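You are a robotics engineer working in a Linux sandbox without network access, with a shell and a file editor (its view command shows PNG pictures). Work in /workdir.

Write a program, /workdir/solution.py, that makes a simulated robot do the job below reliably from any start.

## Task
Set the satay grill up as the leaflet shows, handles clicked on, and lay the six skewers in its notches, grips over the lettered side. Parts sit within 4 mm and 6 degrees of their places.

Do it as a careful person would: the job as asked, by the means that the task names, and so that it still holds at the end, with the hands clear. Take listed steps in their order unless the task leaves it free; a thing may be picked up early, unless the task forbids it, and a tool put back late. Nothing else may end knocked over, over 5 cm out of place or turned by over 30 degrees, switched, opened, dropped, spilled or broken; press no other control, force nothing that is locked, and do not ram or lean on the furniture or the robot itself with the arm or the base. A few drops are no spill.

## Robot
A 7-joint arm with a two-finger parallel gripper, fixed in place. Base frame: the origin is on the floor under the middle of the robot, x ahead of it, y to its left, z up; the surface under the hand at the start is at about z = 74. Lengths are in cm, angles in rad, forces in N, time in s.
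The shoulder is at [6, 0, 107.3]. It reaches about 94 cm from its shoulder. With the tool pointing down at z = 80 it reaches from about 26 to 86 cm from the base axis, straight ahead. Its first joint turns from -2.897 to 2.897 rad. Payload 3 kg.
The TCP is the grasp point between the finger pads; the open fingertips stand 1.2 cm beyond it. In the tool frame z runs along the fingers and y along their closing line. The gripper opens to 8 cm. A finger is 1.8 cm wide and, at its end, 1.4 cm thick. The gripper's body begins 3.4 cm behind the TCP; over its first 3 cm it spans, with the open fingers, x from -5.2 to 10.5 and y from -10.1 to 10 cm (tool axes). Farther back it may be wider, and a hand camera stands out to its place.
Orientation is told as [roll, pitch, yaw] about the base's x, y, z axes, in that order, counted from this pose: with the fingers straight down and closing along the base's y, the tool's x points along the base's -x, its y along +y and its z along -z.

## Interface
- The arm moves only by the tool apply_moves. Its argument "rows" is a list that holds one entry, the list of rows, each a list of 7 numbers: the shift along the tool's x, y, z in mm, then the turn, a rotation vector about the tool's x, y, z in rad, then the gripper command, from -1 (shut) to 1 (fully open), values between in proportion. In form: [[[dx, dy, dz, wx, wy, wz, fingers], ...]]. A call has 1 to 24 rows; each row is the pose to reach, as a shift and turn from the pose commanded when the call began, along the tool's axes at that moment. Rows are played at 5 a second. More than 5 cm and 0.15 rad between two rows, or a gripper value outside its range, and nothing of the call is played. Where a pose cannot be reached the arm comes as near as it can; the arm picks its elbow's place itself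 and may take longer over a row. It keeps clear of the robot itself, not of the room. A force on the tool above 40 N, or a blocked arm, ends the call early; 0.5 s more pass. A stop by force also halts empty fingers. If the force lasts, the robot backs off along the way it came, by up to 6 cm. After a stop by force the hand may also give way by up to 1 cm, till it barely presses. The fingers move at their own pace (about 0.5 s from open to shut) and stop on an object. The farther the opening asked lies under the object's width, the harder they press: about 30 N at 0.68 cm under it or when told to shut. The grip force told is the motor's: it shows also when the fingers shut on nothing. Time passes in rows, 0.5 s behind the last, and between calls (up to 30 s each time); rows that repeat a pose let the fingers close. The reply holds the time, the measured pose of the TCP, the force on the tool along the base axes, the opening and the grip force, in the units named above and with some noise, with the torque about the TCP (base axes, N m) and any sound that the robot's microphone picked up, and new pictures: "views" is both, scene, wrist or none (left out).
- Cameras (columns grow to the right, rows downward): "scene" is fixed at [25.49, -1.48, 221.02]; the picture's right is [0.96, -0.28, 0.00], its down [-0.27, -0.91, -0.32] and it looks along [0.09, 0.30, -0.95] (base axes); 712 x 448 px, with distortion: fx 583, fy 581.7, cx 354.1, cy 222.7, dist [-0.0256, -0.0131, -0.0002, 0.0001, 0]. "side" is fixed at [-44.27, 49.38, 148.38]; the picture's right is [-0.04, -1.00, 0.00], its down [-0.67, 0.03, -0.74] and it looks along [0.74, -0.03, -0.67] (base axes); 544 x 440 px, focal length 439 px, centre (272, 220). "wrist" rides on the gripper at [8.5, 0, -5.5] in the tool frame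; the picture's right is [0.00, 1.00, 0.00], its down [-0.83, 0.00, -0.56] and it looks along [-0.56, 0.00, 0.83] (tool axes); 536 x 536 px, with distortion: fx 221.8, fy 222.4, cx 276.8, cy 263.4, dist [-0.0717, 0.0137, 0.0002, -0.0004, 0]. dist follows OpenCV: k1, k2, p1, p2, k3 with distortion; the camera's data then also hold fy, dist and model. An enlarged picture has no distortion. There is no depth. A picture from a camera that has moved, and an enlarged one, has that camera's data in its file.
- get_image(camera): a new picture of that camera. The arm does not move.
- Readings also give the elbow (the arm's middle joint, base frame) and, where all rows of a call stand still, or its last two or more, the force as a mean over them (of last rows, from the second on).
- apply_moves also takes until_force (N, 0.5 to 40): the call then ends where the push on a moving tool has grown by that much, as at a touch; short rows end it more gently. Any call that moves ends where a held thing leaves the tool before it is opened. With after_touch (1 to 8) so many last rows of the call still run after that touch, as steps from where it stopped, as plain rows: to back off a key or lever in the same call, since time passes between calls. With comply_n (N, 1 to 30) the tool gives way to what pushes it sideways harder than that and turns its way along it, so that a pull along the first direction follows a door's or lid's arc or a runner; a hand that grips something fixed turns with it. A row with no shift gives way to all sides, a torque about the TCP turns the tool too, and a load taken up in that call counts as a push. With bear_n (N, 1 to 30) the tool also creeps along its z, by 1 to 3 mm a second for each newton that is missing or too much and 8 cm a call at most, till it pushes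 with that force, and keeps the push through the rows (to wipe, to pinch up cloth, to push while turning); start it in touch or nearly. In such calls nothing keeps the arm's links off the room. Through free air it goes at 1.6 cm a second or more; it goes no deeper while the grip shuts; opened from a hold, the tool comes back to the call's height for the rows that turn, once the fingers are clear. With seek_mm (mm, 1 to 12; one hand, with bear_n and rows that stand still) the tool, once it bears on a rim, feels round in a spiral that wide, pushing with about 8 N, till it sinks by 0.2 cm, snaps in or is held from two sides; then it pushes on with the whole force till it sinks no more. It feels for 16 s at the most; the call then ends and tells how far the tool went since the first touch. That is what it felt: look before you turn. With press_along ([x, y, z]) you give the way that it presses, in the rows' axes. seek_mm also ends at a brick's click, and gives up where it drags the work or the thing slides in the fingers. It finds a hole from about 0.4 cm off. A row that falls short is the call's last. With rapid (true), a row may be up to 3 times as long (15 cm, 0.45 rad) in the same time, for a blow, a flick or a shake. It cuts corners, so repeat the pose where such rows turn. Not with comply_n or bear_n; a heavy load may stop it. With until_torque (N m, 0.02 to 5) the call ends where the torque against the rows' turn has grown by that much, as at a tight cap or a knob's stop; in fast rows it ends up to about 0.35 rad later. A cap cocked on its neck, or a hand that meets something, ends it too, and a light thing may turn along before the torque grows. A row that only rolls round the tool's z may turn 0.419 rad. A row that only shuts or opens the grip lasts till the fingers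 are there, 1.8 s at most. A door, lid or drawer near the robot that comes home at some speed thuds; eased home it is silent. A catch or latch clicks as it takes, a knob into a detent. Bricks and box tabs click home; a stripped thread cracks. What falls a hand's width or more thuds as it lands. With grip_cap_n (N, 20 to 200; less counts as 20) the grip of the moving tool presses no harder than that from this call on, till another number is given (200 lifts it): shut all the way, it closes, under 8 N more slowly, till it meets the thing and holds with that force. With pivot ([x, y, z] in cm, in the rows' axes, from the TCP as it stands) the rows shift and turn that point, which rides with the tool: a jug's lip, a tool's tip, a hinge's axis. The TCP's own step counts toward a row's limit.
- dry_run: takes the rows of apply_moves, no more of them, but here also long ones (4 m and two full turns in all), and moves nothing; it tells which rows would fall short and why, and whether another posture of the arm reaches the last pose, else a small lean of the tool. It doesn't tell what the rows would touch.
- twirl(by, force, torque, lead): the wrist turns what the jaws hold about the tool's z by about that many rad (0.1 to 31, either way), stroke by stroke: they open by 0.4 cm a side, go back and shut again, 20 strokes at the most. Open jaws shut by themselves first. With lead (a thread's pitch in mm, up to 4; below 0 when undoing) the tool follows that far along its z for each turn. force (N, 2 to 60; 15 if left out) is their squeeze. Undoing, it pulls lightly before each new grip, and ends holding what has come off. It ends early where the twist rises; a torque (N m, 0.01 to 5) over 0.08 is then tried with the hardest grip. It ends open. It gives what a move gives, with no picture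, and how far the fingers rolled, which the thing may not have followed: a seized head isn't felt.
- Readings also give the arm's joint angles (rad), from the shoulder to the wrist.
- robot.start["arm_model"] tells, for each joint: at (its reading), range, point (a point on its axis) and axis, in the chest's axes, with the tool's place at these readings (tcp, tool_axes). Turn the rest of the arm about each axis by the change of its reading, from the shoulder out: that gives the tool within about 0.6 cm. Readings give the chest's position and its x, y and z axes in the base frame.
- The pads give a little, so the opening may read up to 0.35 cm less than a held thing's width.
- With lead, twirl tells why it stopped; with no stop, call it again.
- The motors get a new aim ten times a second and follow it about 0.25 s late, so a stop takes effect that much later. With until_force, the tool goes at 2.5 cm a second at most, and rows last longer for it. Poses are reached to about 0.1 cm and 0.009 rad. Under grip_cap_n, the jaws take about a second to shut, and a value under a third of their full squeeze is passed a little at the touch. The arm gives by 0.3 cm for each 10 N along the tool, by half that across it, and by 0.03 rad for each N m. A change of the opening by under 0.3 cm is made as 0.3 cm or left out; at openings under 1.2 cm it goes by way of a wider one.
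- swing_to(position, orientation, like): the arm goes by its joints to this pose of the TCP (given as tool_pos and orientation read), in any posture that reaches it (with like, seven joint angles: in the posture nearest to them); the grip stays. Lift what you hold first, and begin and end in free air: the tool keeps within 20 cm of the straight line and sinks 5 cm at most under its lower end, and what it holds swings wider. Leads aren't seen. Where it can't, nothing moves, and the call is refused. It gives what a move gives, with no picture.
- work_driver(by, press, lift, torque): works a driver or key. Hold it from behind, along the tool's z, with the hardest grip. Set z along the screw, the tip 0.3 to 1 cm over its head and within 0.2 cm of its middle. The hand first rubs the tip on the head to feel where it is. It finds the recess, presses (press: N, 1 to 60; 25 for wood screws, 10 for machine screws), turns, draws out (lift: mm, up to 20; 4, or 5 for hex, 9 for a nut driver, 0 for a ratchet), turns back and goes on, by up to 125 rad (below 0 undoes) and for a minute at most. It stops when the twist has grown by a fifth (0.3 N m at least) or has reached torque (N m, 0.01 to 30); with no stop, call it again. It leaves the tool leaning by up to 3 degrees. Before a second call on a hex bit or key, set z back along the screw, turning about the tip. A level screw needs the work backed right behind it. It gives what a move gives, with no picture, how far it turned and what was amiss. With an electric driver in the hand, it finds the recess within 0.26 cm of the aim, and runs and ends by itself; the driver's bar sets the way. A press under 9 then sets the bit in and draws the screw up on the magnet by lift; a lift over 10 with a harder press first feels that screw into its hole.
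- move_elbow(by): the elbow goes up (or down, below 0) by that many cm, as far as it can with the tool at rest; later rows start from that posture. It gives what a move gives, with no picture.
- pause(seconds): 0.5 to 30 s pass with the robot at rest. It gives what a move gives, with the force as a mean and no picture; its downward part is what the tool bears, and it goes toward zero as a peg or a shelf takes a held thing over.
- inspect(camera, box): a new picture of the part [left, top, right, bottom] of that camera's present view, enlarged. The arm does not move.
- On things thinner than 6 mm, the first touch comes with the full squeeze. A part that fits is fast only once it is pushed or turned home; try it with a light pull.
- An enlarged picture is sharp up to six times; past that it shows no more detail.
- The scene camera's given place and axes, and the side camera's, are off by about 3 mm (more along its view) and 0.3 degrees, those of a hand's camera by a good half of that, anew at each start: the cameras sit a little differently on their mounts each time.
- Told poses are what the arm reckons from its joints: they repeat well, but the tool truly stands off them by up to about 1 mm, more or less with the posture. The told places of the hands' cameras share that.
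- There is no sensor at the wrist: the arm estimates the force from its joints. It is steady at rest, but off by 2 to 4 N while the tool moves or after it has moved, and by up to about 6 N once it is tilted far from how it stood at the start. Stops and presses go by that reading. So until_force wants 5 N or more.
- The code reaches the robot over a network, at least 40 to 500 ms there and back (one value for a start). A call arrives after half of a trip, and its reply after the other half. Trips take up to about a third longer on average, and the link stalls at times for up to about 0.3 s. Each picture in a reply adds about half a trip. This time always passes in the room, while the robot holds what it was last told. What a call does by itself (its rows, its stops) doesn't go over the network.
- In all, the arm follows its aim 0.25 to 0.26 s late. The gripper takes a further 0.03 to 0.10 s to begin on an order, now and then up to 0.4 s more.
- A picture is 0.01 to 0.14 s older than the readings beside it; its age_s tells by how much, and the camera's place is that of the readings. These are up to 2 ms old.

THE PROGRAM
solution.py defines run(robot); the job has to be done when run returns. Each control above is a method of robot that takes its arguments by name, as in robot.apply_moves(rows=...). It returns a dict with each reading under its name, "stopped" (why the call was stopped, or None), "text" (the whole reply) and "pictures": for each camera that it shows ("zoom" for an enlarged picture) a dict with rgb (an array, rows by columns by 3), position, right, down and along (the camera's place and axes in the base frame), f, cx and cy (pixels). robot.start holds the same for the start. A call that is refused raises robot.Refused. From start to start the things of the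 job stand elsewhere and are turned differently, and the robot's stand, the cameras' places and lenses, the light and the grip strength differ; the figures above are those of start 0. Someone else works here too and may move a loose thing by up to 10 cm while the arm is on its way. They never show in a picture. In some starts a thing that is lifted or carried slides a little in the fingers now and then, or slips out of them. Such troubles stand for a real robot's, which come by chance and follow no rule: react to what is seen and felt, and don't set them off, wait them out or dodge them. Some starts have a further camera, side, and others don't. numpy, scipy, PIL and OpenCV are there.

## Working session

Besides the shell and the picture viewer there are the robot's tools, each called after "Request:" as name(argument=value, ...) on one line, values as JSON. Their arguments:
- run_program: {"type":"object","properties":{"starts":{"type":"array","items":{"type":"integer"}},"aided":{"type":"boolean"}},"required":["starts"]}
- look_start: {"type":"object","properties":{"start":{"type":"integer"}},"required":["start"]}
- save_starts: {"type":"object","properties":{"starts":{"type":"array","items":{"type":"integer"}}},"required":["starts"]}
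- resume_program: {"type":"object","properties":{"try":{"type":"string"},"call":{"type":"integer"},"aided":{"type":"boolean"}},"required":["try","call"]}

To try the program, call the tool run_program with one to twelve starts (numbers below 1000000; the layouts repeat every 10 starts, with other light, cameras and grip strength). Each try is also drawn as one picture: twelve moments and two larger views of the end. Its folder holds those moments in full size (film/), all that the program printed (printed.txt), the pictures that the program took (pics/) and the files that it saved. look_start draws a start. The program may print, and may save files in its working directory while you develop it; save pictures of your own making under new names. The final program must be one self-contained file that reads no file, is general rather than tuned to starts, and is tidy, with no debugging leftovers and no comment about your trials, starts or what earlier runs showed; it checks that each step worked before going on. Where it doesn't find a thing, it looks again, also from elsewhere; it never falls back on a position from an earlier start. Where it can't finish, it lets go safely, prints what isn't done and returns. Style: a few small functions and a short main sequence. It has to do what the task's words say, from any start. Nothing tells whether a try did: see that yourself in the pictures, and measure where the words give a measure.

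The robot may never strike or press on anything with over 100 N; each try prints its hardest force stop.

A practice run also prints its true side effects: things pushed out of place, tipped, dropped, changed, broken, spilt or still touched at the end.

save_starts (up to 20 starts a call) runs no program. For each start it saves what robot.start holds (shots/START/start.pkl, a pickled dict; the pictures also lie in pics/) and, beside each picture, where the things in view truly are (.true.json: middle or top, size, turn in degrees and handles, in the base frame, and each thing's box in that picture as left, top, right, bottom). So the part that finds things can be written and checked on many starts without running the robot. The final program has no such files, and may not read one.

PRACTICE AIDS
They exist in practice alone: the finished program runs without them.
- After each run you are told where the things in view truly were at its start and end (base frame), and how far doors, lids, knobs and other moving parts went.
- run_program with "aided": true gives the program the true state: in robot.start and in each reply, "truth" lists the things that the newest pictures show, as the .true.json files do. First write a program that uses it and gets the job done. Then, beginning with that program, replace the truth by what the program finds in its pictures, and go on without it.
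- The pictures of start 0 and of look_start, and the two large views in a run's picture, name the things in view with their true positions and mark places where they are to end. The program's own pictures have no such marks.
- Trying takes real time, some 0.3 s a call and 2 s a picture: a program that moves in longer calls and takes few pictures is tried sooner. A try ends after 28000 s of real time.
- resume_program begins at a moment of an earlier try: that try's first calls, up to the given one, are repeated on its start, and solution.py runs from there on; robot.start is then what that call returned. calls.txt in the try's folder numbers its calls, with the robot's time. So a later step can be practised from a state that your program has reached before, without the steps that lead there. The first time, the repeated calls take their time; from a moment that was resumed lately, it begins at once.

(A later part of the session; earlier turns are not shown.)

```bash
cd /workdir; cat src/g_job.py
```

```text
# ---------------------------------------------------------------- handling

def approach(bench, plan):
    """Bring the hand just over the planned spot; returns whether the thing is still where the plan took it to be."""
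    arm, thing, planned = bench.arm, plan.thing, plan.tool
    bench.travel(shifted(planned, z=9), max(plan.opening, 4.0))
    for height in (3.5, 1.0):
        bench.locate(thing, arm.look())
        if distance(plan.tool, planned) > 1 or not bench.is_free(shifted(plan.tool, z=0.2), plan.opening - 0.2, bench.ground(thing), 0):
            return False
        arm.asked_opening = plan.opening if height < 2 else arm.asked_opening
        arm.move(shifted(plan.tool, z=max(height, thing.kind.hold.top - thing.kind.hold.tips + 0.6)))
    return True


def lower(arm, T, pace=0.4):
    """Go down to a pose until something is felt; returns how far short of it the tool stopped."""
    arm.move(T, pace, until_force=8)
    return arm.tool[2, 3] - T[2, 3]


def pinch(bench, plan):
    arm, hold = bench.arm, plan.thing.kind.hold
    arm.settle(shifted(plan.tool, z=arm.tool[2, 3] - plan.tool[2, 3]))
    short = lower(arm, plan.tool)
    if short > 0.4:
        bench.bumps.append(arm.tool)
        raise Trouble(f'the fingers met something beside the {plan.thing.kind.name}')
    arm.set_opening(hold.shut, grip_cap_n=hold.force)
    note('pinch', plan.thing.kind, short, arm.opening, arm.reply['finger_force'])  #DEV
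    if not arm.grips(hold.width):
        arm.set_opening(plan.opening)
        raise Trouble(f'the {plan.thing.kind.name} was not caught')


def slide(bench, plan):
    """Draw a thing along the table."""
    arm = bench.arm
    if plan.opening:
        pinch(bench, plan)
    elif lower(arm, shifted(plan.tool, z=-0.8), 0.2) < 0.1:
        raise Trouble(f'the {plan.thing.kind.name} was not felt')
    else:
        arm.rise(-0.15)
    start = arm.tool
    arm.move(shifted(start, *plan.shift), 0.5, until_force=15)
    plan.thing.put(shifted(plan.thing.pose, *(arm.tool - start)[:2, 3]))
    if plan.opening:
        arm.set_opening(plan.opening)
    arm.rise(4)


def pick(bench, plan):
    thing = plan.thing
    pinch(bench, plan)
    bench.held, bench.grip = thing, shifted(plan.grip, z=bench.arm.tool[2, 3] - plan.tool[2, 3])
    shift = way_out(bench, thing)
    bench.taken_from, bench.bumps = (shifted(thing.pose, *shift), thing.holder), []
    thing.put(thing.pose)
    if shift.any():
        note('DRAW OUT', shift)  #DEV
        bench.arm.rise(1)
        bench.arm.move(shifted(bench.arm.tool, *shift, 1), 0.5, until_force=12)


def let_go(bench, T, holder=None, seat=None):
    """Open the fingers on the held part, which then lies at T, and draw them out."""
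    arm, hold = bench.arm, bench.held.kind.hold
    bench.held.put(T, holder, seat)
    bench.held = None
    arm.set_opening(hold.width + hold.release)
    arm.rise(hold.top - hold.tips + 1, 1.0)


def set_down(bench, T, holder=None):
    bench.travel(shifted(T @ bench.grip, z=3))
    bench.arm.settle(shifted(T @ bench.grip, z=3))
    lower(bench.arm, T @ bench.grip)
    let_go(bench, T, holder)


def free_hand(bench):
    """Put a part that is still held back where it was taken from; one that has slipped is missed from now on."""
    arm, thing = bench.arm, bench.held
    if thing and arm.grips(thing.kind.hold.width):
        set_down(bench, *bench.taken_from)
    elif thing:
        thing.put(arm.tool @ inv(bench.grip))
        bench.forget(thing)
        bench.held = None
        arm.rise(5, 1.0)


def is_near(A, B, play):
    error = step_between(B, A)
    note('sits', error[:3], error[3:] / DEG)  #DEV
    return norm(error[:2]) < play and abs(error[2]) < 0.7 and norm(error[3:]) < 4 * DEG


def lay(bench, seat, goal):
    """Lower the held part into its seat, and let go once it is seen to be there."""
    arm, thing = bench.arm, bench.held

    def at(offset):
        return bench.box.pose @ goal @ offset @ bench.grip

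    entry = max(RIM + 0.8 - goal[2, 3], 1.5)
    bench.travel(at(pose(z=entry + 1.5)))
    if not bench.refit_load():
        bench.view_box()
        bench.travel(at(pose(z=entry + 1.5)))
    for nudge in ((0, 0), (0, 0.12), (0, -0.12)):
        arm.move(at(pose(z=entry)))
        bench.refit_load()
        for offset in seat.way or [pose(z=entry)]:
            arm.settle(at(pose(*nudge) @ offset))
        short = lower(arm, at(pose(*nudge, seat.drop)))
        bench.refit_load()
        note('lowered', short)  #DEV
        if short < 0.7 and is_near(thing.pose, bench.box.pose @ goal @ pose(z=seat.drop), 0.35):
            if seat.drop > 1:
                arm.settle(at(pose(z=seat.drop + max(short, 0))))
            return let_go(bench, bench.box.pose @ goal, bench.box, seat)
        arm.rise(entry - seat.drop - short, 1.0)
    raise Trouble(f'the {thing.kind.name} does not go into its place')


def press_home(bench, handle, force):
    """Press a handle down its pegs with shut fingers; returns whether it clicked."""
    arm = bench.arm
    home = tool_at(*handle.grip_point + [0, 0, FINGERTIP], heading(arm.tool @ DOWN))
    arm.set_opening(0)
    arm.move(shifted(home, z=1.8), 1.0)
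    arm.move(shifted(home, z=-1.2), 0.2, until_force=force)
    clicked = arm.heard('snap')
    note('press', clicked, arm.tool[2, 3] - home[2, 3], arm.reply['force'])  #DEV
    arm.rise(3, 1.0)
    return clicked


def draw_over_pegs(bench, handle):
    """Look whether a handle sits on top of its pegs, and if so draw the hole that is further off over its peg."""
    arm, goal, seat, yaw = bench.arm, handle.pose, handle.seat, heading(bench.arm.tool @ DOWN)
    views = [bench.look_from(T) for T in bench.viewpoints(goal)]
    found = fit(HANDLE.shape, shifted(goal, z=PEG_TOP - TAB), views, ASKEW, 1.5, bench.neighbours(handle))
    note('ON PEGS', found, HANDLE, 'off', inv(goal) @ found.pose)  #DEV
    if not found.good(0.6):
        return False
    shifts = {x: ((goal - found.pose) @ [x, 0, 0, 1])[:2] for x in (-PEG_Y, PEG_Y)}
    x = max(shifts, key=lambda x: norm(shifts[x]))
    tool = tips_at(*apply(found.pose, [x, 0, HANDLE.hold.top]), yaw)
    bench.travel(shifted(tool, z=0.8), 0)
    arm.settle(shifted(tool, z=0.8))
    slide(bench, Plan(handle, inv(goal) @ tool, 0.0, shift=shifts[x] + 0.3 * unit(shifts[x])))
    handle.put(goal, bench.box, seat)
    return True


def click_on(bench, handle):
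    for force in (32, 36, 36, 38, 38, 38):
        if press_home(bench, handle, force):
            return
        if not draw_over_pegs(bench, handle):
            break
    bench.forget(handle)
    raise Trouble('a handle does not click on')


def tip_over(bench, handle, grip, side):
    """Roll a handle a quarter turn towards a side, by bearing on that edge with one open finger and drawing it outwards."""
    arm, opening = bench.arm, 5.4
    edge = handle.pose @ pose(0, side * (0.5 - opening / 2), 1.1) @ grip
    bench.travel(shifted(edge, z=1), opening)
    arm.settle(shifted(edge, z=1))
    if not 0.2 < lower(arm, shifted(edge, z=-0.7), 0.1) < 1.2:
        raise Trouble('the edge of the handle was not felt')
    note('felt', arm.tool[2, 3] - edge[2, 3], arm.reply['force'])  #DEV
    path = [shifted(arm.tool, *handle.pose[:3, :3] @ [0, side * y, -z]) for y, z in ((0, 0), (0, 0.35), (1.0, 0.45), (2.0, 0.75))]
    arm.follow([T for A, B in zip(path, path[1:]) for T in arm.line(A, B, 0.15)])


def holes_towards(bench, handle, side):
    """Look at a handle from one side; returns how clearly its holes show on that side or on top."""
    poses = [handle.pose @ tool_at(0, 0, 12, turn - side * PI / 2) @ pose(2) for turn in (0, 0.6, -0.6)]
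    ground = bench.ground()
    view = bench.look_from(max(poses, key=lambda T: bench.is_free(T, 8, ground)))
    bench.locate(handle, view)
    note('holes', side, *(hole_contrast(handle.pose, view, face) for face in (side, 0)))  #DEV
    return max(hole_contrast(handle.pose, view, face) for face in (side, 0))


def set_upright(bench, handle):
    """Put the held handle down in a clear spot, and tip it until no holes show."""
    grip = shifted(bench.grip, x=-bench.grip[0, 3])
    set_down(bench, clear_spot(bench))
    for _ in range(5):
        contrast, side = max((holes_towards(bench, handle, side), side) for side in SIDES)
        if contrast < 0.5:
            handle.was_lost = False
            return
        note('TIP', side)  #DEV
        tip_over(bench, handle, grip, side)
    raise Trouble('a handle does not come upright')


# ---------------------------------------------------------------- the job

def strays(bench, seats):
    """Look the firebox over, twice if in doubt; returns the parts that are off these seats, with their fits."""
    parts, views = [thing for thing in bench.things if thing.seat in seats], []
    for twist in (0.0, 1.3):
        views.append(bench.view_box(twist))
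        fits = {part: bench.refit(part, views, 0.8) for part in parts}
        for part, found in fits.items(): note('review', found, part.kind, 'off', inv(part.pose) @ found.pose)  #DEV
        parts = [part for part, found in fits.items() if not (found.good(0.4) and is_near(found.pose, part.pose, part.seat.play))]
        if all(fits[part].good(0.85) for part in parts):
            break
    return [(part, fits[part]) for part in parts]


def nudge(bench, part, goal):
    """Shift a part a little where it lies; returns whether that could be done."""
    shift, ground = (goal - part.pose)[:2, 3], bench.ground(part)
    plan = plan_grasp(bench, part, [(grip, None) for grip in grips(part.kind)], ground) or plan_slide(bench, part, [shift], ground)
    note('NUDGE', part.kind, shift, plan and plan.opening)  #DEV
    if plan and approach(bench, plan):
        slide(bench, replace(plan, shift=shift))
        return True
    return False


def review(bench, seats):
    """Nudge the parts that lie a little off their seats; one that is further off counts as loose again."""
    for _ in range(4):
        if not (wrong := strays(bench, seats)):
            return
        part, found = wrong[0]
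        goal, seat = part.pose, part.seat
        part.put(found.pose)
        if not found.good(0.4):
            bench.forget(part)
            break
        if not (is_near(found.pose, goal, 1.2) and nudge(bench, part, goal)):
            break
        part.put(goal, bench.box, seat)
    raise Trouble(f'a {part.kind.name} is not in its place')


def fetch(bench, kind, ways):
    """Take up a part in one of these ways, sliding it within grasp first if need be; returns its goal."""
    bench.straighten()
    for _ in range(6):
        plan = plan_fetch(bench, kind, ways)
        note('PLAN', plan.thing.kind, plan.thing.pose, 'grip', plan.grip @ DOWN, plan.opening, plan.shift)  #DEV
        if approach(bench, plan):
            if plan.shift is None:
                pick(bench, plan)
                return plan.goal
            slide(bench, plan)
    raise Trouble(f'no {kind.name} could be brought within grasp')


def fetch_fallen_rail(bench, stand, grip, goal):
    """Lean a fallen rail on the stand and close the fingers on it as they rise; returns its goal."""
    props = [seat for seat in RAIL_PROPS if bench.overhang(apply(stand.pose @ seat.place, [0, -3, 0])[:2]) < 0]
    prop = fetch(bench, FALLEN_RAIL, ways_in(bench, stand, props))
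    arm, rail = bench.arm, bench.held
    bench.travel(shifted(stand.pose @ prop @ bench.grip, z=4))
    bench.refit_load()
    bench.locate(stand, arm.look())
    arm.settle(shifted(stand.pose @ prop @ bench.grip, z=2))
    lower(arm, stand.pose @ prop @ bench.grip, 0.2)
    arm.set_opening(FALLEN_RAIL.hold.width + FALLEN_RAIL.hold.release)
    lower(arm, shifted(level(stand.pose @ prop), z=-0.75) @ bench.grip)
    arm.set_opening(0)
    note('shut', arm.opening, arm.reply['finger_force'], arm.reply['force'], arm.tool[2, 3] - stand.pose[2, 3] - 1.2)  #DEV
    arm.rise(3, 0.125)
    if not arm.grips(RAIL.hold.width):
        raise Trouble('the fallen rail did not come upright')
    lower(arm, shifted(arm.tool, z=-3), 0.2)
    rail.kind, bench.grip = RAIL, shifted(grip, z=arm.tool[2, 3] - stand.pose[2, 3] - grip[2, 3])
    bench.taken_from = arm.tool @ inv(bench.grip), None
    note('STOOD UP', arm.opening, arm.reply['finger_force'], bench.grip)  #DEV
    return goal


def fill(bench, seats):
    while empty := bench.empty(seats):
        seat, ways = empty[0], ways_in(bench, bench.box, empty[:1])
        if not bench.loose(seat.kind) and bench.loose(FALLEN_RAIL) and bench.loose(STAND):
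            goal = fetch_fallen_rail(bench, *bench.loose(STAND), *ways[0])
        else:
            goal = fetch(bench, seat.kind, ways)
        part = bench.held
        if part.kind is not HANDLE:
            lay(bench, seat, goal)
            review(bench, seats)
        elif part.was_lost:
            set_upright(bench, part)
        else:
            lay(bench, seat, goal)
            click_on(bench, part)


def return_stand(bench):
    """Slide the rail stand back if it had to be drawn aside."""
    for _ in range(4):
        for stand in bench.loose(STAND):
            if distance(stand.pose, stand.home) < 1.5:
                return
            plan = plan_slide(bench, stand, [(stand.home - stand.pose)[:2, 3]], bench.ground(stand))
            if plan and approach(bench, plan):
                slide(bench, plan)
    raise Trouble('the rail stand is not back in its place')


def insist(bench, step, *arguments):
    """Do a step; after a trouble, free the hand, look for what is missed and begin the step afresh."""
    for tries_left in reversed(range(8)):
        try:
            free_hand(bench)
            bench.search()
            return step(bench, *arguments)
        except Trouble as trouble:
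            note('TROUBLE', trouble)  #DEV
            if not tries_left:
                raise
            print(f'Trying again: {trouble}')


def set_up(bench):
    bench.search(bench.find_box())
    for seats in (HANDLE_SEATS, GRATE_SEATS, LOG_SEATS, RAIL_SEATS):
        insist(bench, fill, seats)
    with suppress(Trouble):
        return_stand(bench)
    insist(bench, fill, SKEWER_SEATS)
    insist(bench, return_stand)


def run(robot):
    bench = Bench(robot)
    dev_start(robot, bench)  #DEV
    try:
        set_up(bench)
    except Trouble as trouble:
        with suppress(Trouble):
            free_hand(bench)
            bench.arm.rise(5)
        print(f'Stopped: {trouble}. Not in place:', ', '.join(seat.kind.name for seat in bench.empty(SEATS)) or 'no part')
    dev_end(robot, bench)  #DEV
```

```bash
cd /workdir; cat src/e_bench.py
```

```text
# ---------------------------------------------------------------- what stands where

# How far a pose may be off, along and about the thing's own axes.
FIRM = [0.1, 0.1, 0.03, 0.005, 0.005, 0.01]
SLID = [0.5, 0.1, 0.6, 0.02, 0.1, 0.015]
FLAT = [1, 1, 0.03, 0.005, 0.005, 0.1]
PROPPED = [1, 1, 0.15, 0.005, 0.02, 0.1]
ASKEW = [1, 1, 1, 0.2, 0.15, 0.1]


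@dataclass(eq=False)
class Thing:
    """A thing at a place, which is counted from its holder if it stands in one; `home` is where it was first seen."""
    kind: Kind
    place: np.ndarray = None
    holder: 'Thing' = None
    seat: Seat = None
    home: np.ndarray = None
    was_lost: bool = False

    @property
    def pose(self):
        return self.holder.pose @ self.place if self.holder else self.place

    def put(self, T, holder=None, seat=None):
        self.place, self.holder, self.seat = inv(holder.pose) @ T if holder else T, holder, seat

    @property
    def grip_point(self):
        """The middle of the top of the piece that it is held by."""
        return apply(self.pose, [self.kind.hold.along[0], 0, self.kind.hold.top])


class Ground:
    """The height of the table and of the things on it, cell by cell."""
    CELL, CELLS = 0.2, 800

    def __init__(self, centre, things):
        self.origin = centre[:2] - self.CELL * self.CELLS / 2
        self.tops = {0: np.full((self.CELLS,) * 2, centre[2], np.float32)}
        for thing in things:
            for solid, planes in zip(thing.kind.shape.solids, thing.kind.shape.planes):
                self.stamp(apply(thing.pose, solid.corners), planes @ inv(thing.pose))

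    def cells(self, points):
        return np.clip(np.round((points[..., :2] - self.origin) / self.CELL).astype(int), 0, self.CELLS - 1)

    def stamp(self, corners, planes):
        low, high = self.cells(corners.min(axis=0) - 0.5), self.cells(corners.max(axis=0) + 0.5)
        x, y = (self.origin[i] + self.CELL * np.arange(low[i], high[i]) for i in (0, 1))
        top, bottom = np.inf, -np.inf
        for nx, ny, nz, offset in planes:
            z = (0.08 * np.hypot(nx, ny) - offset - nx * x[:, None] - ny * y) / (nz or 1e-9)
            top, bottom = (np.minimum(top, z), bottom) if nz >= 0 else (top, np.maximum(bottom, z))
        patch = self.tops[0][low[0]:high[0], low[1]:high[1]]
        patch[:] = np.where((top >= bottom) & (top > patch), top, patch)

    def height(self, points, berth=0):
        """The greatest height within `berth` of each point."""
        if berth not in self.tops:
            disc = cv2.getStructuringElement(cv2.MORPH_ELLIPSE, (2 * round(berth / self.CELL) + 1,) * 2)
            self.tops[berth] = cv2.dilate(self.tops[0], disc)
        return self.tops[berth][tuple(np.moveaxis(self.cells(points), -1, 0))]

    def overlap(self, points, berth):
        """How far the points would have to rise to be clear."""
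        return (self.height(points, berth) - points[:, 2]).max(initial=-np.inf)


class Bench:
    """The arm, and what it knows about the things before it."""

    def __init__(self, robot):
        self.arm = Arm(robot)
        self.box, self.things, self.table = Thing(FIREBOX), [], []
        self.missing = [Thing(kind) for kind in (LEAFLET, BOARD, STAND, GRATE, HANDLE, LOG, SHRIMP, VEGETABLE)
                        for _ in range(kind.count)]
        self.held = self.grip = self.taken_from = None
        self.bumps = []
        self.centre = np.array([*self.arm.tool[:2, 3], TABLE])

    def loose(self, kind):
        return [thing for thing in self.things if thing.kind is kind and not thing.seat]

    def empty(self, seats):
        return [seat for seat in seats if all(thing.seat is not seat for thing in self.things)]

    def forget(self, thing):
        """Mark a thing as one that has to be looked for."""
        thing.put(thing.pose)
        thing.was_lost = True
        self.things.remove(thing)
        self.missing.append(thing)

    def enter(self, thing, T):
        """Mark a missing thing as found; the stand brings its rails, and takes back one that has dropped into it."""
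        thing.put(T)
        self.missing.remove(thing)
        self.things.append(thing)
        if thing.home is None:
            thing.home = T
            self.things += [Thing(RAIL, slot, thing) for slot in STAND_SLOTS if thing.kind is STAND]
        for stand, slot in itertools.product(self.loose(STAND), STAND_SLOTS) if thing.kind is RAIL else ():
            x, y, z = apply(inv(stand.pose @ slot), T[:3, 3])
            if np.hypot(y, z) < 0.7:
                thing.put(stand.pose @ slot @ pose(x), stand)

    def over_box(self, thing):
        return (np.abs(apply(inv(self.box.pose), thing.pose[:3, 3])[:2]) < [PEG_X + 1, WIDTH]).all()

    def overhang(self, point):
        """How far a point lies outside the stretch of table that things have been seen to stand on."""
        return (ConvexHull(self.table).equations @ [*point, 1]).max()

    def ground(self, *without):
        return Ground(self.centre, [thing for thing in self.things if thing not in (self.held, *without)])

    def neighbours(self, thing):
        """Shapes and poses of what may hide a thing's edges."""
        rails = [(RAIL.shape, thing.pose @ slot) for slot in STAND_SLOTS if thing.kind is STAND and thing not in self.things]
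        return rails + [(other.kind.shape, other.pose) for other in self.things if other is not thing
                        and other.kind not in (LEAFLET, BOARD) and distance(other.pose, thing.pose) < 35]

    def is_free(self, T, opening, ground, berth=0.2):
        """Whether the arm reaches a pose, with the fingers, the hand and the wrist clear."""
        if not self.arm.reaches(T):
            return False
        skin = hand_shape(round(opening, 1)).skin
        fingers, body = apply(T, skin[skin[:, 2] > -3.3]), apply(T, skin[(skin[:, 2] <= -3.3) & (skin[:, 2] > -11)])
        return ground.overlap(fingers, berth) < 0.2 and ground.overlap(np.vstack([body, self.arm.wrist(T) + WRIST_BALL]), 0.8) < -0.3

    def travel(self, T, opening=8):
        """Go to a pose: straight up, round the shoulder no higher than is needed, and straight down.

        Empty fingers take the given opening once they are up.
        """
        arm, ground = self.arm, self.ground()
        opening = arm.asked_opening if self.held else opening
        load = hand_shape(round(max(arm.opening, opening), 1)).skin
        if self.held:
            load = np.vstack([load, apply(inv(self.grip), self.held.kind.shape.skin)])
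        path = arm.arc(arm.tool, T)
        clouds = [np.vstack([apply(P, load), arm.wrist(P) + WRIST_BALL]) for P in path]
        z = [P[2, 3] + max(0, 1.5 + ground.overlap(cloud, 2.0), self.centre[2] + 5 - cloud[:, 2].min()) for P, cloud in zip(path, clouds)]
        z = ndimage.maximum_filter1d(z, 3)
        z = np.minimum(np.maximum.accumulate(z), np.maximum.accumulate(z[::-1])[::-1])
        path = [shifted(P, z=height - P[2, 3]) for P, height in zip(path, z)]
        legs = [[P for A, B in zip(path, path[1:]) for P in arm.line(A, B, 3.5)]]
        legs = [arm.line(arm.tool, path[0], 2.0)] + legs + [arm.line(path[-1], T, 2.0)]
        for leg in legs:
            if norm(step_between(arm.tool, leg[-1]) * [1, 1, 1, 15, 15, 15]) > 0.3 and not arm.follow(leg):
                raise Trouble(f'the arm was stopped on its way ({arm.reply["stopped"]})')
            arm.asked_opening = opening

    def straighten(self):
        """Bring the elbow back on top if it has wandered off sideways."""
        arm = self.arm
        if abs(arm.reply['joint angles'][2]) > 1.2:
            bearing = arm.polar(self.box.pose)[0]
            self.travel(arm.from_polar(bearing, 45, self.centre[2] + 34))
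            note('STRAIGHTEN', arm.reply['joint angles']); DEV['calls'] += 1  #DEV
            arm.command(arm.robot.swing_to, position=arm.reply['tool_pos'], orientation=arm.reply['orientation'],
                        like=[bearing, 0, 0, 2.3, 0, 1.1, 0])

    def look_from(self, T):
        self.travel(T)
        return self.arm.look()

    # ------------------------------------------------------------ finding the firebox

    def find_box(self):
        """Spot the firebox, from other places if need be, and measure it; returns the views taken."""
        arm = self.arm
        bearing, _, z = arm.polar(arm.tool)[:3]
        for turn in (0, -0.7, 0.7, -1.3, 1.3, 0.1):
            if turn:
                self.travel(arm.from_polar(np.clip(bearing + turn, -1.8, 1.8), 45, max(z, TABLE + 34)))
            spots = [spot for name in ('scene', 'wrist') for spot in Chart(arm.look(name), self.centre, 70).spot(FIREBOX, 0.75)]
            if spots:
                self.box.put(max(spots, key=lambda spot: spot[0])[1])
                self.things, self.centre = [self.box], self.box.pose[:3, 3].copy()
                if views := self.measure_box():
                    return views
        raise Trouble('the firebox was not found')

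    def measure_box(self):
        """Fit the firebox and the hand camera's mount together; returns the views taken, or None if that fails."""
        arm, box = self.arm, self.box
        bearing = arm.polar(box.pose)[0]
        views = [self.look_from(tool_at(*self.centre + [0, 0, height], bearing + twist) @ pose(9))
                 for twist, height in ((-1.5, 26), (0, 20), (1.5, 26), (3.1, 21))]
        spots = Chart(views[0], self.centre, 30).spot(FIREBOX)[:1]
        found = max((fit(FIREBOX.shape, T, views, [2, 2, 0.1, 1e-4, 1e-4, 0.1], 1.6) for T in [box.pose, *(T for _, T in spots)]),
                    key=lambda found: found.support)
        note('rough box', found, FIREBOX)  #DEV
        box.put(max((found.pose, found.pose @ pose(yaw=PI)), key=lambda T: lettering(T, views)))
        if not (found.good(0.25) and (rim := self.feel_rim())):
            return None
        found = fit(FIREBOX.shape, pose(*box.pose[:2, 3], rim - RIM, heading(box.pose)), views,
                    [1, 1, 0.01, 1e-4, 1e-4, 0.1], 0.8, mount_slack=[0.2] * 3 + [0.004] * 3)
        note('box', found, FIREBOX, six(arm.cameras['wrist'].mount))  #DEV
        box.put(found.pose)
        self.centre = box.pose[:3, 3].copy()
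        return views

    def feel_rim(self):
        """The height of the rim, by a light touch; None if it is not felt."""
        arm = self.arm
        rim = max((apply(self.box.pose, [0, side * (WIDTH - WALL / 2), RIM]) for side in SIDES), key=lambda point: norm(point[:2]))
        self.travel(tips_at(*rim + [0, 0, 1.0], heading(arm.tool @ DOWN)), 0)
        arm.rise(-2.0, 0.1, until_force=6)
        return arm.tool[2, 3] - FINGERTIP if arm.reply['stopped'] else None

    def view_box(self, twist=0.0):
        """Look down into the firebox and bring its place up to date, hunting for it if it has been moved."""
        arm, box = self.arm, self.box
        yaw = min((heading(box.pose) + side * PI / 2 for side in SIDES), key=lambda yaw: abs(wrap(yaw - arm.polar(box.pose)[0])))
        view = self.look_from(tool_at(*box.pose[:3, 3] + [0, 0, RIM + 13], yaw + twist))
        if self.held:
            self.held.put(arm.tool @ inv(self.grip))
        if not self.refit_box(view):
            found = best_fit(fit(FIREBOX.shape, T, [view], [2, 2, 0.01, 1e-4, 1e-4, 0.1], 2.0) for T in scatter(box.pose, 7, 0.3))
            note('HUNTED box', found, FIREBOX)  #DEV
            if not found.good(0.3):
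                raise Trouble('the firebox is not where it was')
            box.put(found.pose)
        return view

    def refit_box(self, view):
        """Trim the firebox's place; returns False if the view shows that it is not there."""
        found = fit(FIREBOX.shape, self.box.pose, [view], [0.2, 0.2, 0.03, 1e-4, 1e-4, 0.005], 0.5, self.neighbours(self.box))
        note('refit box', found, FIREBOX)  #DEV
        if found.good(0.4):
            self.box.put(found.pose)
        return found.support >= 0.5 or found.points < 60

    def refit_load(self):
        """See how the held part sits in the fingers, and where the firebox is."""
        thing = self.held
        if not self.arm.grips(thing.kind.hold.width):
            raise Trouble(f'the {thing.kind.name} has slipped')
        view = self.arm.look()
        thing.put(self.arm.tool @ inv(self.grip))
        found = fit_sparingly(thing.kind.shape, thing.pose, [view], [(FIRM, 0.3), (SLID, 1.2)], self.neighbours(thing))
        note('load', found, thing.kind, 'moved', inv(thing.pose) @ found.pose)  #DEV
        if found.good(0.4):
            thing.put(found.pose)
            self.grip = inv(found.pose) @ self.arm.tool
        return self.refit_box(view)

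    # ------------------------------------------------------------ finding the loose things

    def search(self, views=()):
        """Look for the missing things: round the place of one that was lost, then over the whole table."""
        arm = self.arm
        for lost in [thing for thing in self.missing if thing.place is not None][:1]:
            close = [self.look_from(T) for T in self.viewpoints(lost.pose)]
            self.take_stock(close)
            if lost in self.missing and close:
                self.rummage(lost, close)
        for turns, radius, height in (((-0.55, 0.55), 52, 36), ((-1.0, 0, 1.0), 46, 30)):
            if not any(thing.kind.hold for thing in self.missing):
                break
            views, bearings = list(views), arm.polar(self.box.pose)[0] + np.array(turns)
            for bearing in min(bearings, bearings[::-1], key=lambda order: abs(order[0] - arm.polar(arm.tool)[0])):
                views += [self.look_from(arm.from_polar(bearing, radius, self.centre[2] + height)), arm.look('scene')]
            self.take_stock(views)

    def viewpoints(self, T):
        """Three poses from which the hand's camera looks at a place from different sides."""
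        bearing, radius = self.arm.polar(T)[:2]
        ground = self.ground()
        poses = [self.arm.from_polar(bearing, np.clip(radius, 32, 60), self.centre[2] + 22, twist) @ pose(4)
                 for twist in np.linspace(-1.3, 2.5, 9)]
        poses = [T for T in poses if self.is_free(T, 8, ground)]
        return poses[::max((len(poses) - 1) // 2, 1)]

    def take_stock(self, views):
        """Place the missing things that these views show."""
        charts = [Chart(view, self.centre, min(65, 1.3 * (view.eye[2] - self.centre[2]) + distance(view.frame, self.box.pose)))
                  for view in views]
        close = [view for view in views if view.camera is self.arm.cameras['wrist']]
        for kind in dict.fromkeys(thing.kind for thing in self.missing):
            spots = sorted((spot for chart in charts for spot in self.sightings(kind, chart)), key=lambda spot: -spot[0])
            finds = [(score, self.refit(Thing(kind, self.at_rest(kind, T)), close, 1.6))
                     for score, T in apart(spots)[:kind.count + 5] if not self.taken(kind, T)]
            note('finds', kind, [(round(score, 2), round(found.support, 2), found.points) for score, found in finds])  #DEV
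            for score, found in sorted(finds, key=lambda find: -find[0] - find[1].support):
                wanted = [thing for thing in self.missing if thing.kind is kind]
                if wanted and found.good(max(0.4, 1.15 - score)) and not self.taken(kind, found.pose):
                    self.enter(wanted[0], found.pose)
                    note('seen', found, kind)  #DEV
        self.table += [corner[:2] for thing in self.things for corner in apply(thing.pose, thing.kind.shape.solids[0].corners)]

    def rummage(self, thing, views):
        """Hunt for a lost thing round its last place; a rail may stand or lie."""
        kinds = (RAIL, FALLEN_RAIL) if thing.kind in (RAIL, FALLEN_RAIL) else (thing.kind,)
        finds = [(kind, best_fit(self.hunt(kind, level(thing.pose), views, self.neighbours(thing)))) for kind in kinds]
        kind, found = max(finds, key=lambda find: find[1].support)
        for k, f in finds: note('RUMMAGED', f, k)  #DEV
        if found.good(0.65, 100):
            thing.kind = kind
            resting = self.refit(thing, views, 1.0, self.at_rest(kind, found.pose))
            note('resting', resting, kind)  #DEV
            self.enter(thing, resting.pose if resting.support > found.support - 0.1 else found.pose)

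    def hunt(self, kind, around, views, others):
        """Fits on top of whatever lies round a place; then the best of them again, shifted lengthwise or turned about."""
        ground, shape, tried = self.ground(), kind.shape, []

        def fit_at(T):
            found = fit(shape, shifted(T, z=ground.overlap(apply(T, shape.skin), 0)), views, ASKEW, 2.0, others)
            sunk = apply(found.pose, shape.skin)[:, 2].min() < self.centre[2] - 0.4
            tried.append(replace(found, support=0.0) if sunk or self.taken(kind, found.pose) else found)
            return tried[-1]

        yield from map(fit_at, scatter(around, 5, 0.6))
        for found in sorted(tried, key=Fit.merit)[-5:]:
            yield from (fit_at(level(found.pose) @ pose(x, yaw=yaw)) for x in np.arange(-9, 10, 1.5) for yaw in (0, PI))

    def taken(self, kind, T, but=None):
        """Whether a thing of that kind is known to lie there already."""
        offsets = [inv(thing.pose) @ T for thing in self.things if thing.kind is kind and thing is not but]
        length, width, _ = kind.shape.corners.max(axis=0)
        return any(abs(D[0, 3]) < length and abs(D[1, 3]) < min(width + 0.8, 2.2)
                   and abs(np.sin(PI * heading(D) / kind.period)) < 0.3 for D in offsets)

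    def sightings(self, kind, chart):
        """Spots that are neither behind the firebox or leaflet nor under the robot."""
        screens = [(thing.kind.shape, thing.pose) for thing in self.things
                   if thing.kind in (FIREBOX, LEAFLET) and thing.kind is not kind]
        return [(score, T) for score, T in (chart.spot(kind) if kind.patches else ())
                if self.arm.polar(T)[1] > 20 and chart.view.clear_to(T[:3, 3] + [0, 0, 2.5], screens)]

    def at_rest(self, kind, T):
        """A thing at a spot; a skewer's food and its grip each lie on the table or on the board."""
        T = pose(*T[:2, 3], self.centre[2] + kind.rest, heading(T))
        for board in self.loose(BOARD) if kind.rest else ():
            ends = apply(inv(board.pose) @ T, [[-1.5, 0, 0], [kind.hold.along[0], 0, 0]])
            food, grip = BOARD_SIZE[2] * (np.abs(ends[:, :2]) < BOARD_SIZE[:2]).all(axis=1)
            T = shifted(T, z=food) @ pose(pitch=max(grip - food - 0.2, 0) / -kind.hold.along[0])
        return T

    def refit(self, thing, views, reach, guess=None):
        """Fit a thing near its place or a guess; with several views a part may also turn out to lie askew."""
        trials = [(PROPPED if thing.kind.rest else FLAT, reach)] + [(ASKEW, 2.0)] * bool(len(views) > 1 and thing.kind.hold)
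        return fit_sparingly(thing.kind.shape, thing.pose if guess is None else guess, views, trials, self.neighbours(thing))

    def likely_places(self, thing, view):
        """Where a thing may be now: at its place, else at a spot nearby that looks like it."""
        yield thing.pose
        for _, T in self.sightings(thing.kind, Chart(view, [*thing.pose[:2, 3], self.centre[2]], 26))[:3]:
            T = T @ pose(yaw=thing.kind.period * round(wrap(heading(thing.pose) - heading(T)) / thing.kind.period))
            unmoved = distance(T, thing.pose) < 2 and abs(wrap(heading(T) - heading(thing.pose))) < 0.1
            if distance(T, thing.pose) < 14 and not (thing.was_lost and unmoved) and not self.taken(thing.kind, T, thing):
                yield self.at_rest(thing.kind, T)

    def locate(self, thing, view):
        """Find a thing in a close view; if it is not at its place or near it, it is missed from now on."""
        if thing.holder:
            self.locate(thing.holder, view)
        found = best_fit((self.refit(thing, [view], 1.0, T) for T in self.likely_places(thing, view)), 40)
        note('locate', found, thing.kind)  #DEV
        if not found.good(0.5):
            self.forget(thing)
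            raise Trouble(f'the {thing.kind.name} is not where it was')
        thing.put(found.pose, thing.holder)


def scatter(T, spread, turn, count=250):
    """Poses strewn ever wider round one."""
    throws = np.random.default_rng(0).normal(size=(count, 3)) * [spread, spread, turn] * np.linspace(0, 1, count)[:, None] ** 0.5
    return [T @ pose(x, y, 0, yaw) for x, y, yaw in throws]


def best_fit(fits, enough=300):
    """The first convincing one of many fits, else the best."""
    tried = []
    for found in fits:
        if found.good(0.84, enough / 2):
            return found
        tried.append(found)
    return max(tried, key=lambda found: found.merit(enough))


def apart(spots):
    """The spots, less those that lie on an earlier one."""
    return [(score, T) for i, (score, T) in enumerate(spots) if all(distance(T, U) > 2 for _, U in spots[:i])]


def lettering(box, views):
    """How much print there is on the firebox's -y wall."""
    view = min(views, key=lambda view: apply(inv(box), view.eye)[1])
    x, z = np.meshgrid(np.arange(-10, 10, 0.1), np.arange(3.2, 8.8, 0.2))
    light = view.colours(apply(box, np.stack([x, np.full_like(x, -WIDTH), z], -1)))[..., 0]
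    return np.std(light - ndimage.uniform_filter1d(light, 30, axis=1))


def hole_contrast(handle, view, side):
    """How dark the places of the two peg holes are on a side of a handle, or on its top (side 0)."""
    x, y = np.meshgrid(np.arange(-3.6, 3.6, 0.1), np.arange(-0.5, 0.6, 0.1))
    face = handle @ pose(z=1.15, roll=-side * PI / 2) @ pose(z=1.15)
    light = view.colours(apply(face, np.stack([x, y, 0 * x], -1)))[..., 0]
    darkness = np.median(light, axis=1, keepdims=True) - light
    return min(darkness[np.abs(x - end * PEG_Y) < 0.5].max() for end in SIDES)
```

```bash
cd /workdir; cat src/f_plans.py; cat src/b_parts.py
```

```text
# ---------------------------------------------------------------- planning

@dataclass
class Plan:
    """Where the tool meets a thing, in the thing's frame; then it is to be slid by `shift` or put at `goal`."""
    thing: Thing
    grip: np.ndarray
    opening: float
    goal: np.ndarray = None
    shift: np.ndarray = None

    @property
    def tool(self):
        return self.thing.pose @ self.grip


def grips(kind):
    """The tool's poses for pinching a part, in the part's frame, the best first."""
    hold = kind.hold
    return [tool_at(x, 0, hold.tips + FINGERTIP * np.cos(pitch) + 0.9 * abs(np.sin(pitch)), yaw, pitch)
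            for pitch in hold.pitches for x in hold.along for yaw in hold.yaws]


def presses(kind):
    """The tool's poses for pressing on top of a part, in the part's frame, the best first."""
    spots = [*((x, kind.hold.top) for x in kind.hold.along), *kind.hold.ledges]
    return [tips_at(x, 0, z, yaw, pitch * DEG)
            for pitch in (0, 15, -15, 25, 35, 45) for x, z in spots for yaw in np.arange(24) * PI / 12]


def ways_in(bench, holder, seats):
    """The pairs of grip and goal (in the holder's frame) with which the hand can fill one of the seats."""
    ways = []
    for seat in seats:
        kind, opening = seat.kind, seat.kind.hold.width + seat.kind.hold.release
        ground = bench.ground(*(thing for thing in bench.things if thing.kind is kind))
        goals = [seat.place @ pose(yaw=yaw) for yaw in np.arange(0, 2 * PI, kind.period)]
        ways += [(grip, goal) for grip in grips(kind) for goal in goals
                 if bench.is_free(shifted(holder.pose @ goal @ grip, z=seat.drop), opening, ground, 0)]
    if not ways:
        raise Trouble('the place for the next part is out of reach')
    return ways


def plan_grasp(bench, thing, ways, ground, shift=(0, 0), rooms=(1.6, 0.8, 0.35)):
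    """The best grasp of a thing as it would lie after a shift, away from where the hand has bumped; None if there is none."""
    for room, (grip, goal) in itertools.product(rooms, ways):
        T, opening = shifted(thing.pose @ grip, *shift), thing.kind.hold.width + room
        if all(distance(T, bump) > 1.8 for bump in bench.bumps) and bench.is_free(T, opening, ground, 0.2 * (room > 0.5)):
            return Plan(thing, grip, opening, goal)
    return None


def slides(bench, parts, ways, ground, obstacles):
    """Free shifts along the table after which the parts can be grasped with room to spare, the shortest first."""
    skin = np.vstack([apply(thing.pose, thing.kind.shape.skin) for thing in {*parts, parts[0].holder or parts[0]}])
    middle = skin.mean(axis=0)[:2]
    skin = skin[obstacles.height(skin, 0.2) < skin[:, 2] + 1]
    step, overhang = max(obstacles.overlap(skin, 0.2) + 0.1, 0.4), max(bench.overhang(middle) + 0.5, -2)
    found = []
    for bearing in np.arange(36) * PI / 18:
        graspable = 0
        for length in range(1, 35):
            shift = length * np.array([np.cos(bearing), np.sin(bearing)])
            if obstacles.overlap(skin + [*shift, 0], 0.2) > step or bench.overhang(middle + shift) > overhang:
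                break
            graspable = graspable + 1 if all(plan_grasp(bench, part, ways, ground, shift, [1.6]) for part in parts) else 0
            if graspable == 3:
                found.append(shift)
                break
    return sorted(found, key=norm)


def plan_slide(bench, thing, shifts, ground):
    """The first of the shifts that the hand can follow: the stand is held by an end block, the rest pressed on top."""
    opening = STAND.hold.width + 1.6 if thing.kind is STAND else 0.0
    holds = [grip for grip in (grips(STAND) if opening else presses(thing.kind)) if bench.is_free(thing.pose @ grip, opening, ground)]
    for shift, grip in itertools.product(shifts, holds):
        shares = np.linspace(1, 0, int(norm(shift)) + 2)
        if all(bench.is_free(shifted(thing.pose @ grip, *share * shift), opening, ground) for share in shares):
            return Plan(thing, grip, opening, shift=shift)
    return None


def plan_fetch(bench, kind, ways):
    """A grasp of a part in one of these ways; failing that, a slide that brings one within grasp."""
    parts = sorted(bench.loose(kind), key=lambda part: (not part.was_lost, bench.arm.polar(pose(*part.grip_point))[1]))
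    parts = [part for part in parts if bench.over_box(part)] or parts
    for part in parts:
        if plan := plan_grasp(bench, part, ways, bench.ground(part)):
            return plan
    pushable = [thing for thing in bench.things if thing.kind.hold and thing.kind is not STAND and not thing.holder]
    for pushed in ([], pushable):
        for part in parts:
            mover = part.holder or part
            cargo = [other for other in parts if (other.holder or other) is mover]
            ground = bench.ground(mover, *cargo)
            if plan := plan_slide(bench, mover, slides(bench, cargo, ways, ground, bench.ground(mover, *cargo, *pushed)), ground):
                return plan
    bench.bumps.clear()
    for part in parts:
        if part.was_lost and not part.holder:
            bench.forget(part)
    raise Trouble(f'no {kind.name} can be reached' if parts else f'no {kind.name} was found')


def way_out(bench, part):
    """The lengthwise shift that frees a part which lies partly under the firebox; zero for any other."""
    skin, cover = apply(part.pose, part.kind.shape.skin), Ground(bench.centre, [bench.box])
    if skin[:, 2].min() < bench.centre[2] + FLOOR and cover.overlap(skin, 0.7) > 3:
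        for shift in np.outer(sorted(range(-16, 17), key=abs), level(part.pose)[:3, 0]):
            if cover.overlap(skin + shift, 1.5) < 3:
                return shift[:2]
    return np.zeros(2)


def clear_spot(bench):
    """The nearest pose on the table for the held part that is within easy reach and has room all round, else the one it had."""
    arm, ground, grip = bench.arm, bench.ground(), bench.grip
    bearings = arm.polar(bench.box.pose)[0] + np.arange(-1.3, 1.3, 0.04)
    tools = [arm.from_polar(bearing, radius, bench.centre[2] + grip[2, 3], twist)
             for bearing in bearings for radius in range(36, 62, 2) for twist in (0, PI / 2)]
    tools = sorted((T for T in tools if bench.overhang(T[:2, 3]) < -5), key=lambda T: distance(T, arm.tool))
    for room, T in itertools.product((8, 6, 5), tools):
        if ground.height(T[:3, 3], room) < bench.centre[2] + 0.1 and all(
                bench.is_free(T @ pose(0, side * room), 6, ground) for side in SIDES):
            return T @ inv(grip)
    return bench.taken_from[0]


# ---------------------------------------------------------------- the kit

# The firebox: origin on the table, x along it, the lettered side towards -y.
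TABLE = 74.0
LENGTH, WIDTH, WALL, FLOOR, RIM = 14.5, 7.3, 0.4, 2.0, 10.0
TAB, PEG_TOP, PEG_X, PEG_Y = 6.45, 7.85, 16.26, 2.4
LEDGE, SLOT_FLOOR, SLOT_Y = 4.2, 8.2, 6.32
NOTCHES = 4.5 * (np.arange(6) - 2.5)
NOTCH_FLOOR = 2.7
SIDES = (-1, 1)
STAND_SLOTS = [pose(0, 2.2 * side, 0.5) for side in SIDES]
BOARD_SIZE = (12.3, 15.3, 0.8)


def firebox_shape():
    solids = []
    for side in SIDES:
        for x, y in ((LENGTH, (side * (WIDTH - WALL), side * WIDTH)), ((side * (LENGTH - WALL), side * LENGTH), WIDTH)):
            solids += [block(x, y, (RIM - 0.02, RIM), 'teal'), block(x, y, (FLOOR, RIM - 0.02), 'lining', traced=False)]
        solids += [block(LENGTH, (side * (WIDTH - 0.02), side * WIDTH), (FLOOR, RIM), 'teal'),
                   block((side * (LENGTH - 0.02), side * LENGTH), WIDTH, (FLOOR, RIM), 'teal'),
                   block((side * LENGTH, side * 17.5), 3.5, (TAB - 0.3, TAB), 'steel', traced=False)]
        solids += [block((side * 12.7, side * (LENGTH - WALL)), (end * 5.8, end * (WIDTH - WALL)), (7.7, RIM + 0.2),
                         'steel', traced=False) for end in SIDES]
    return Shape(solids + [block(LENGTH, WIDTH, (FLOOR, FLOOR + 1), 'lining', traced=False)], 0.8)


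def grate_shape():
    bars = [block((x - 0.35, x + 0.35), 13.8, (0, 0.6), 'black', 0.05) for x in (-5.0, -1.67, 1.67, 5.0)]
    ribs = [block(5.4, (y - half, y + half), (0, 1.35), 'black', 0.1)
            for y, half in ((-11.9, 0.3), (-6.6, 0.3), (0, 0.55), (6.6, 0.3), (11.9, 0.3))]
    return Shape(bars + ribs + [block(2.0, 0.5, (1.0, 4.5), 'black', 0.2)], 0.7)


def rail_shape():
    solids = [block(13.95, 0.15, (0, NOTCH_FLOOR), 'steel')]
    for left, right in zip(np.r_[-14.67, NOTCHES], np.r_[NOTCHES, 14.67]):
        tooth = [(max(left + 0.4, -13.95), NOTCH_FLOOR), (left + 0.72, 3.6), (right - 0.72, 3.6),
                 (min(right - 0.4, 13.95), NOTCH_FLOOR)]
        solids += [prism(tooth, 1, 0.15, 'steel'), block((left + 0.72, right - 0.72), 0.15, (3.59, 3.6), 'steel')]
    return Shape(solids + [block((x - 0.4, x + 0.4), 0.15, (2.69, NOTCH_FLOOR), 'steel') for x in NOTCHES])


def fallen_rail_shape():
    """The rail lying flat, its teeth towards +y."""
    return Shape([Solid(apply(pose(0, -1.8, 0.15, roll=-PI / 2), solid.corners), 'sheet') for solid in rail_shape().solids])


def skewer_shape(food_width, food_height):
    """Origin on the stick in the middle of the food, x towards the tip."""
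    point = [(8.4, -0.28), (8.4, 0.28), (9.2, 0.1), (9.2, -0.1)]
    return Shape([block((-13.88, -9.25), 0.68, 0.58, 'brown', 0.25), block((-9.25, 8.4), 0.28, 0.1, 'bamboo'),
                  prism(point, 2, 0.1, 'bamboo'), block(5.15, food_width / 2, food_height / 2, 'food', traced=False)], 0.3)


@lru_cache(64)
def hand_shape(opening):
    """The hand in the tool's frame."""
    solids = [prism([(-2.0, -3.4), (2.0, -3.4), (2.7, -10.6), (-2.7, -10.6)], 1, 10.2, 'white'),
              block((-5.2, -2.0), 1.7, (-8.2, -4.5), 'white'),
              prism([(9.4, -4.6), (10.9, -6.6), (9.0, -8.0), (7.6, -6.0)], 1, 1.6, 'camera'),
              block(4.6, (-9.2, 9.2), (-14.5, -10.6), 'white')]
    for side in SIDES:
        inner, outer = side * opening / 2, side * (opening / 2 + 1.4)
        shank = [(inner + side * 0.8, -0.55), (outer, -0.55), (outer + side * 1.1, -2.3),
                 (outer + side * 1.1, -3.4), (inner + side * 0.8, -3.4)]
        solids += [block(0.9, (inner, outer), (-0.55, 1.2), 'black'), prism(shank, 0, 1.05, 'white')]
    for solid in solids:
        solid.traced = False
    return Shape(solids)


def leaflet_shape():
    """The leaning sheet and the wall behind it; origin under the sheet's lower edge."""
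    return Shape([prism([(0, 0), (14.9, 25.7), (16, 25.7), (16, 0)], 0, 21, 'paper'),
                  block(70, (16, 30), (0, 27), 'paper', traced=False)], 1.5)


def log_shape():
    return Shape([prism([(1.95 * np.cos(a), 1.7 + 1.95 * np.sin(a)) for a in np.arange(6) * PI / 3], 0, 4.25, 'charcoal')], 0.3)


def handle_shape():
    return Shape([block(4.13, 1.1, (0, 1.35), 'brown'), block(4.13, 1.1, (1.3, 2.4), 'brown', 0.25)], 0.25)


def stand_shape():
    return Shape([block(9, 4, (0, 0.5), 'wood'), *(block((side * 7, side * 9), 4, (0, 1.5), 'wood') for side in SIDES)])


@dataclass(frozen=True)
class Patch:
    """Seen from above at height z, the material fills the rectangles inside and is absent from those outside."""
    material: str
    z: float
    inside: tuple
    outside: tuple


def ring(x, y, width):
    """Four rectangles round one of half widths x and y."""
    return (*(((side * x, side * (x + width)), y) for side in SIDES),
            *((x + width, (side * y, side * (y + width))) for side in SIDES))


def stripes(places, half_width, y):
    return tuple(((x - half_width, x + half_width), y) for x in places)


def leaflet_patches():
    """Three rows of drawings and the title."""
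    rows = [Patch('ink', 1.73 * y, stripes((-13.6, 0, 13.6), 3, (y - 0.8, y + 0.8)),
                  stripes((-19.9, -6.8, 6.8, 19.9), 1, (y - 1, y + 1))) for y in (2.35, 6.5, 10.8)]
    return rows + [Patch('ink', 24.3, stripes([-11.5], 8.5, (13.7, 14.4)), stripes([9.5], 9.5, (13.7, 14.4)))]


def skewer_patches(food):
    return [Patch('brown', 1.6, stripes([-11.6], 2.2, 0.5), (((-14, -9.2), (1.1, 1.9)), ((-14, -9.2), (-1.9, -1.1)))),
            Patch('food', 1.8, ((5, 1.2),), ((8, (2.0, 2.6)), (8, (-2.6, -2.0)), *stripes((-6.4, 6.4), 0.6, 2))),
            Patch(food, 1.8, stripes((-3.75, 3.75), 1.25, 1.2), ())]


@dataclass(frozen=True)
class Hold:
    """How a part is pinched: its width and top there, the fingertips' height, and the choices of place and angle.

    The fingers open by `release` to let it go; `ledges` are further places (x, z) where it may be pressed on.
    They close to `shut`, with at most `force` newtons.
    """
    width: float
    top: float
    tips: float
    along: tuple = (0.0,)
    pitches: tuple = (0.0,)
    yaws: tuple = (0.0, PI)
    release: float = 1.2
    ledges: tuple = ()
    shut: float = 0.0
    force: float = 200.0


@dataclass(eq=False)
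class Kind:
    """A kind of thing; it looks the same again after a turn by `period`, and its origin rests `rest` above its support."""
    name: str
    count: int
    shape: Shape
    patches: list
    hold: Hold = None
    period: float = PI
    rest: float = 0.0


SKEWER_HOLD = Hold(1.4, 0.58, -0.55, (-11.0, -10.2, -12.6), (0.0, 15 * DEG, -15 * DEG, 30 * DEG),
                   ledges=((-7.2, 0.1), (7.2, 0.1)), shut=1.03, force=20.0)
FIREBOX = Kind('firebox', 1, firebox_shape(), [Patch('wood', RIM, ((13.8, 6.6),), ring(14.4, 7.2, 1.2))])
LEAFLET = Kind('leaflet', 1, leaflet_shape(), leaflet_patches(), period=2 * PI)
BOARD = Kind('board', 1, Shape([block(*BOARD_SIZE[:2], (0, BOARD_SIZE[2]), 'white')], 0.8),
             [Patch('white', 0.8, ring(10.8, 13.8, 1.2), ring(12.7, 15.7, 1.2))])
STAND = Kind('rail stand', 1, stand_shape(), [Patch('wood', 0.8, ((8.7, 3.7),), ring(9.7, 4.7, 1.5))],
             Hold(2.0, 1.5, 0.7, (8.0, -8.0), yaws=(PI / 2, -PI / 2)))
HANDLE = Kind('handle', 2, handle_shape(), [Patch('brown', 1.3, ((4.0, 1.0),), ring(4.8, 1.9, 1.0))],
              Hold(2.2, 2.4, 1.2, (0.0, -2.0, 2.0), release=0.3))
GRATE = Kind('grate', 1, grate_shape(),
             [Patch('black', 0.5, stripes((-5.0, -1.67, 1.67, 5.0), 0.35, 13.5), stripes((-6.7, -3.33, 0, 3.33, 6.7), 0.5, 13.5))],
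             Hold(1.0, 4.5, 2.8, pitches=(0.0, 15 * DEG)))
LOG = Kind('log', 4, log_shape(), [Patch('black', 1.8, ((4.0, 1.6),), ring(4.9, 2.5, 0.8))],
           Hold(3.9, 3.4, 1.2, (0.0, -3.3, 3.3), release=0.3))
RAIL = Kind('rail', 2, rail_shape(), [], Hold(0.3, 3.6, 2.3))
FALLEN_RAIL = Kind('fallen rail', 0, fallen_rail_shape(), [], Hold(3.6, 0.3, -0.05, release=0.7), 2 * PI)
SHRIMP = Kind('shrimp skewer', 4, skewer_shape(3.3, 1.4), skewer_patches('orange'), SKEWER_HOLD, 2 * PI, 0.7)
VEGETABLE = Kind('vegetable skewer', 2, skewer_shape(2.9, 1.7), skewer_patches('green'), SKEWER_HOLD, 2 * PI, 0.8)


@dataclass(eq=False)
class Seat:
    """A place in the firebox; its part goes in by the poses in `way`, is let go `drop` above it and may look `play` off."""
    kind: Kind
    place: np.ndarray
    drop: float = 0.05
    play: float = 0.3
    way: tuple = ()


def skewer_seats(*notches):
    return [Seat(VEGETABLE if i % 3 == 1 else SHRIMP, pose(NOTCHES[i], 0, SLOT_FLOOR + NOTCH_FLOOR + 0.15, PI / 2), play=0.2)
            for i in notches]


HANDLE_SEATS = [Seat(HANDLE, pose(side * PEG_X, 0, TAB, PI / 2), RIM + 0.12 - TAB - HANDLE.hold.tips) for side in SIDES]
GRATE_SEATS = [Seat(GRATE, pose(0, 0, LEDGE, PI / 2))]
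LOG_SEATS = [Seat(LOG, pose(side * x, 0, LEDGE + 0.6, PI / 2), drop) for x, drop in ((9.33, 0.05), (3.85, 1.1)) for side in SIDES]
END_FIRST = (*(pose(x, 0, z, pitch=3.5 * DEG) for x, z in ((-0.45, 3.4), (-0.45, 1.85), (0.25, 1.85))), pose(0.15, 0, 1.2))
RAIL_SEATS = [Seat(RAIL, pose(0, side * SLOT_Y, SLOT_FLOOR), play=0.6, way=END_FIRST) for side in SIDES]
SKEWER_SEATS = skewer_seats(1, 0, 2, 4, 3, 5)
SEATS = HANDLE_SEATS + GRATE_SEATS + LOG_SEATS + RAIL_SEATS + SKEWER_SEATS

# A fallen rail is laid aslant on the edge of the rail stand's blocks, where it comes to lean with its teeth up.
RAIL_PROPS = [Seat(FALLEN_RAIL, pose(yaw=yaw) @ pose(x, -4, 1.5, roll=slant * DEG) @ pose(0, -0.5))
              for slant in (20, 14, 7, 0) for x in (0, -5, 5) for yaw in (0, PI)]
```

```bash
cd /workdir; cat tmp/lg.sh; cat tmp/sum.sh; ls runs | tail -15; W=210 sh tmp/lg.sh 059_135 0 100000 | grep -n -E "rail|TROUBLE|DROP|review|sits" | sed -n 1,70p
```

```text
# usage: lg.sh start from-call to-call [grep -v pattern]
d=$(ls -d /workdir/runs/*$1 | tail -1)
awk -v a=${2:-0} -v b=${3:-9999} '{c=substr($1,2)+0; if (c>=a && c<=b) print}' $d/log.txt | grep -v -E "${4:-trial|sits|changed by as much}" | sed -E 's/refit box \[[^]]*\]/box/; s/(load|review) \[[^]]*\]/\1/; s/ firebox$//; s/ q \[.*//; s/ [0-9]+s\]/]/; s/; the commanded pose is now the measured one//' | cut -c1-${W:-170}
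# usage: sum.sh run-number : troubles and the end of each start
for d in /workdir/runs/$1_start*; do echo "== ${d##*/}"; grep -E "TROUBLE|END|HUNTED|left the tool|thud|crack" $d/log.txt | sed -E 's/ q \[.*//; s/; the commanded pose is now the measured one//; s/ off \[[^]]*\] F.*//' | grep -v "TROUBLE the arm was stopped on its way (stopped in row [0-9]*: the held" | cut -c1-${W:-200} | head -${N:-12}; grep -A12 Traceback $d/printed.txt | tail -5; done
058_start25
058_start26
058_start27
058_start28
058_start29
059_start130
059_start131
059_start132
059_start133
059_start134
059_start135
059_start136
059_start137
059_start138
059_start139ls: cannot access '/workdir/runs/*059_135': No such file or directory
awk: fatal: cannot open file `/log.txt' for reading: No such file or directory
```

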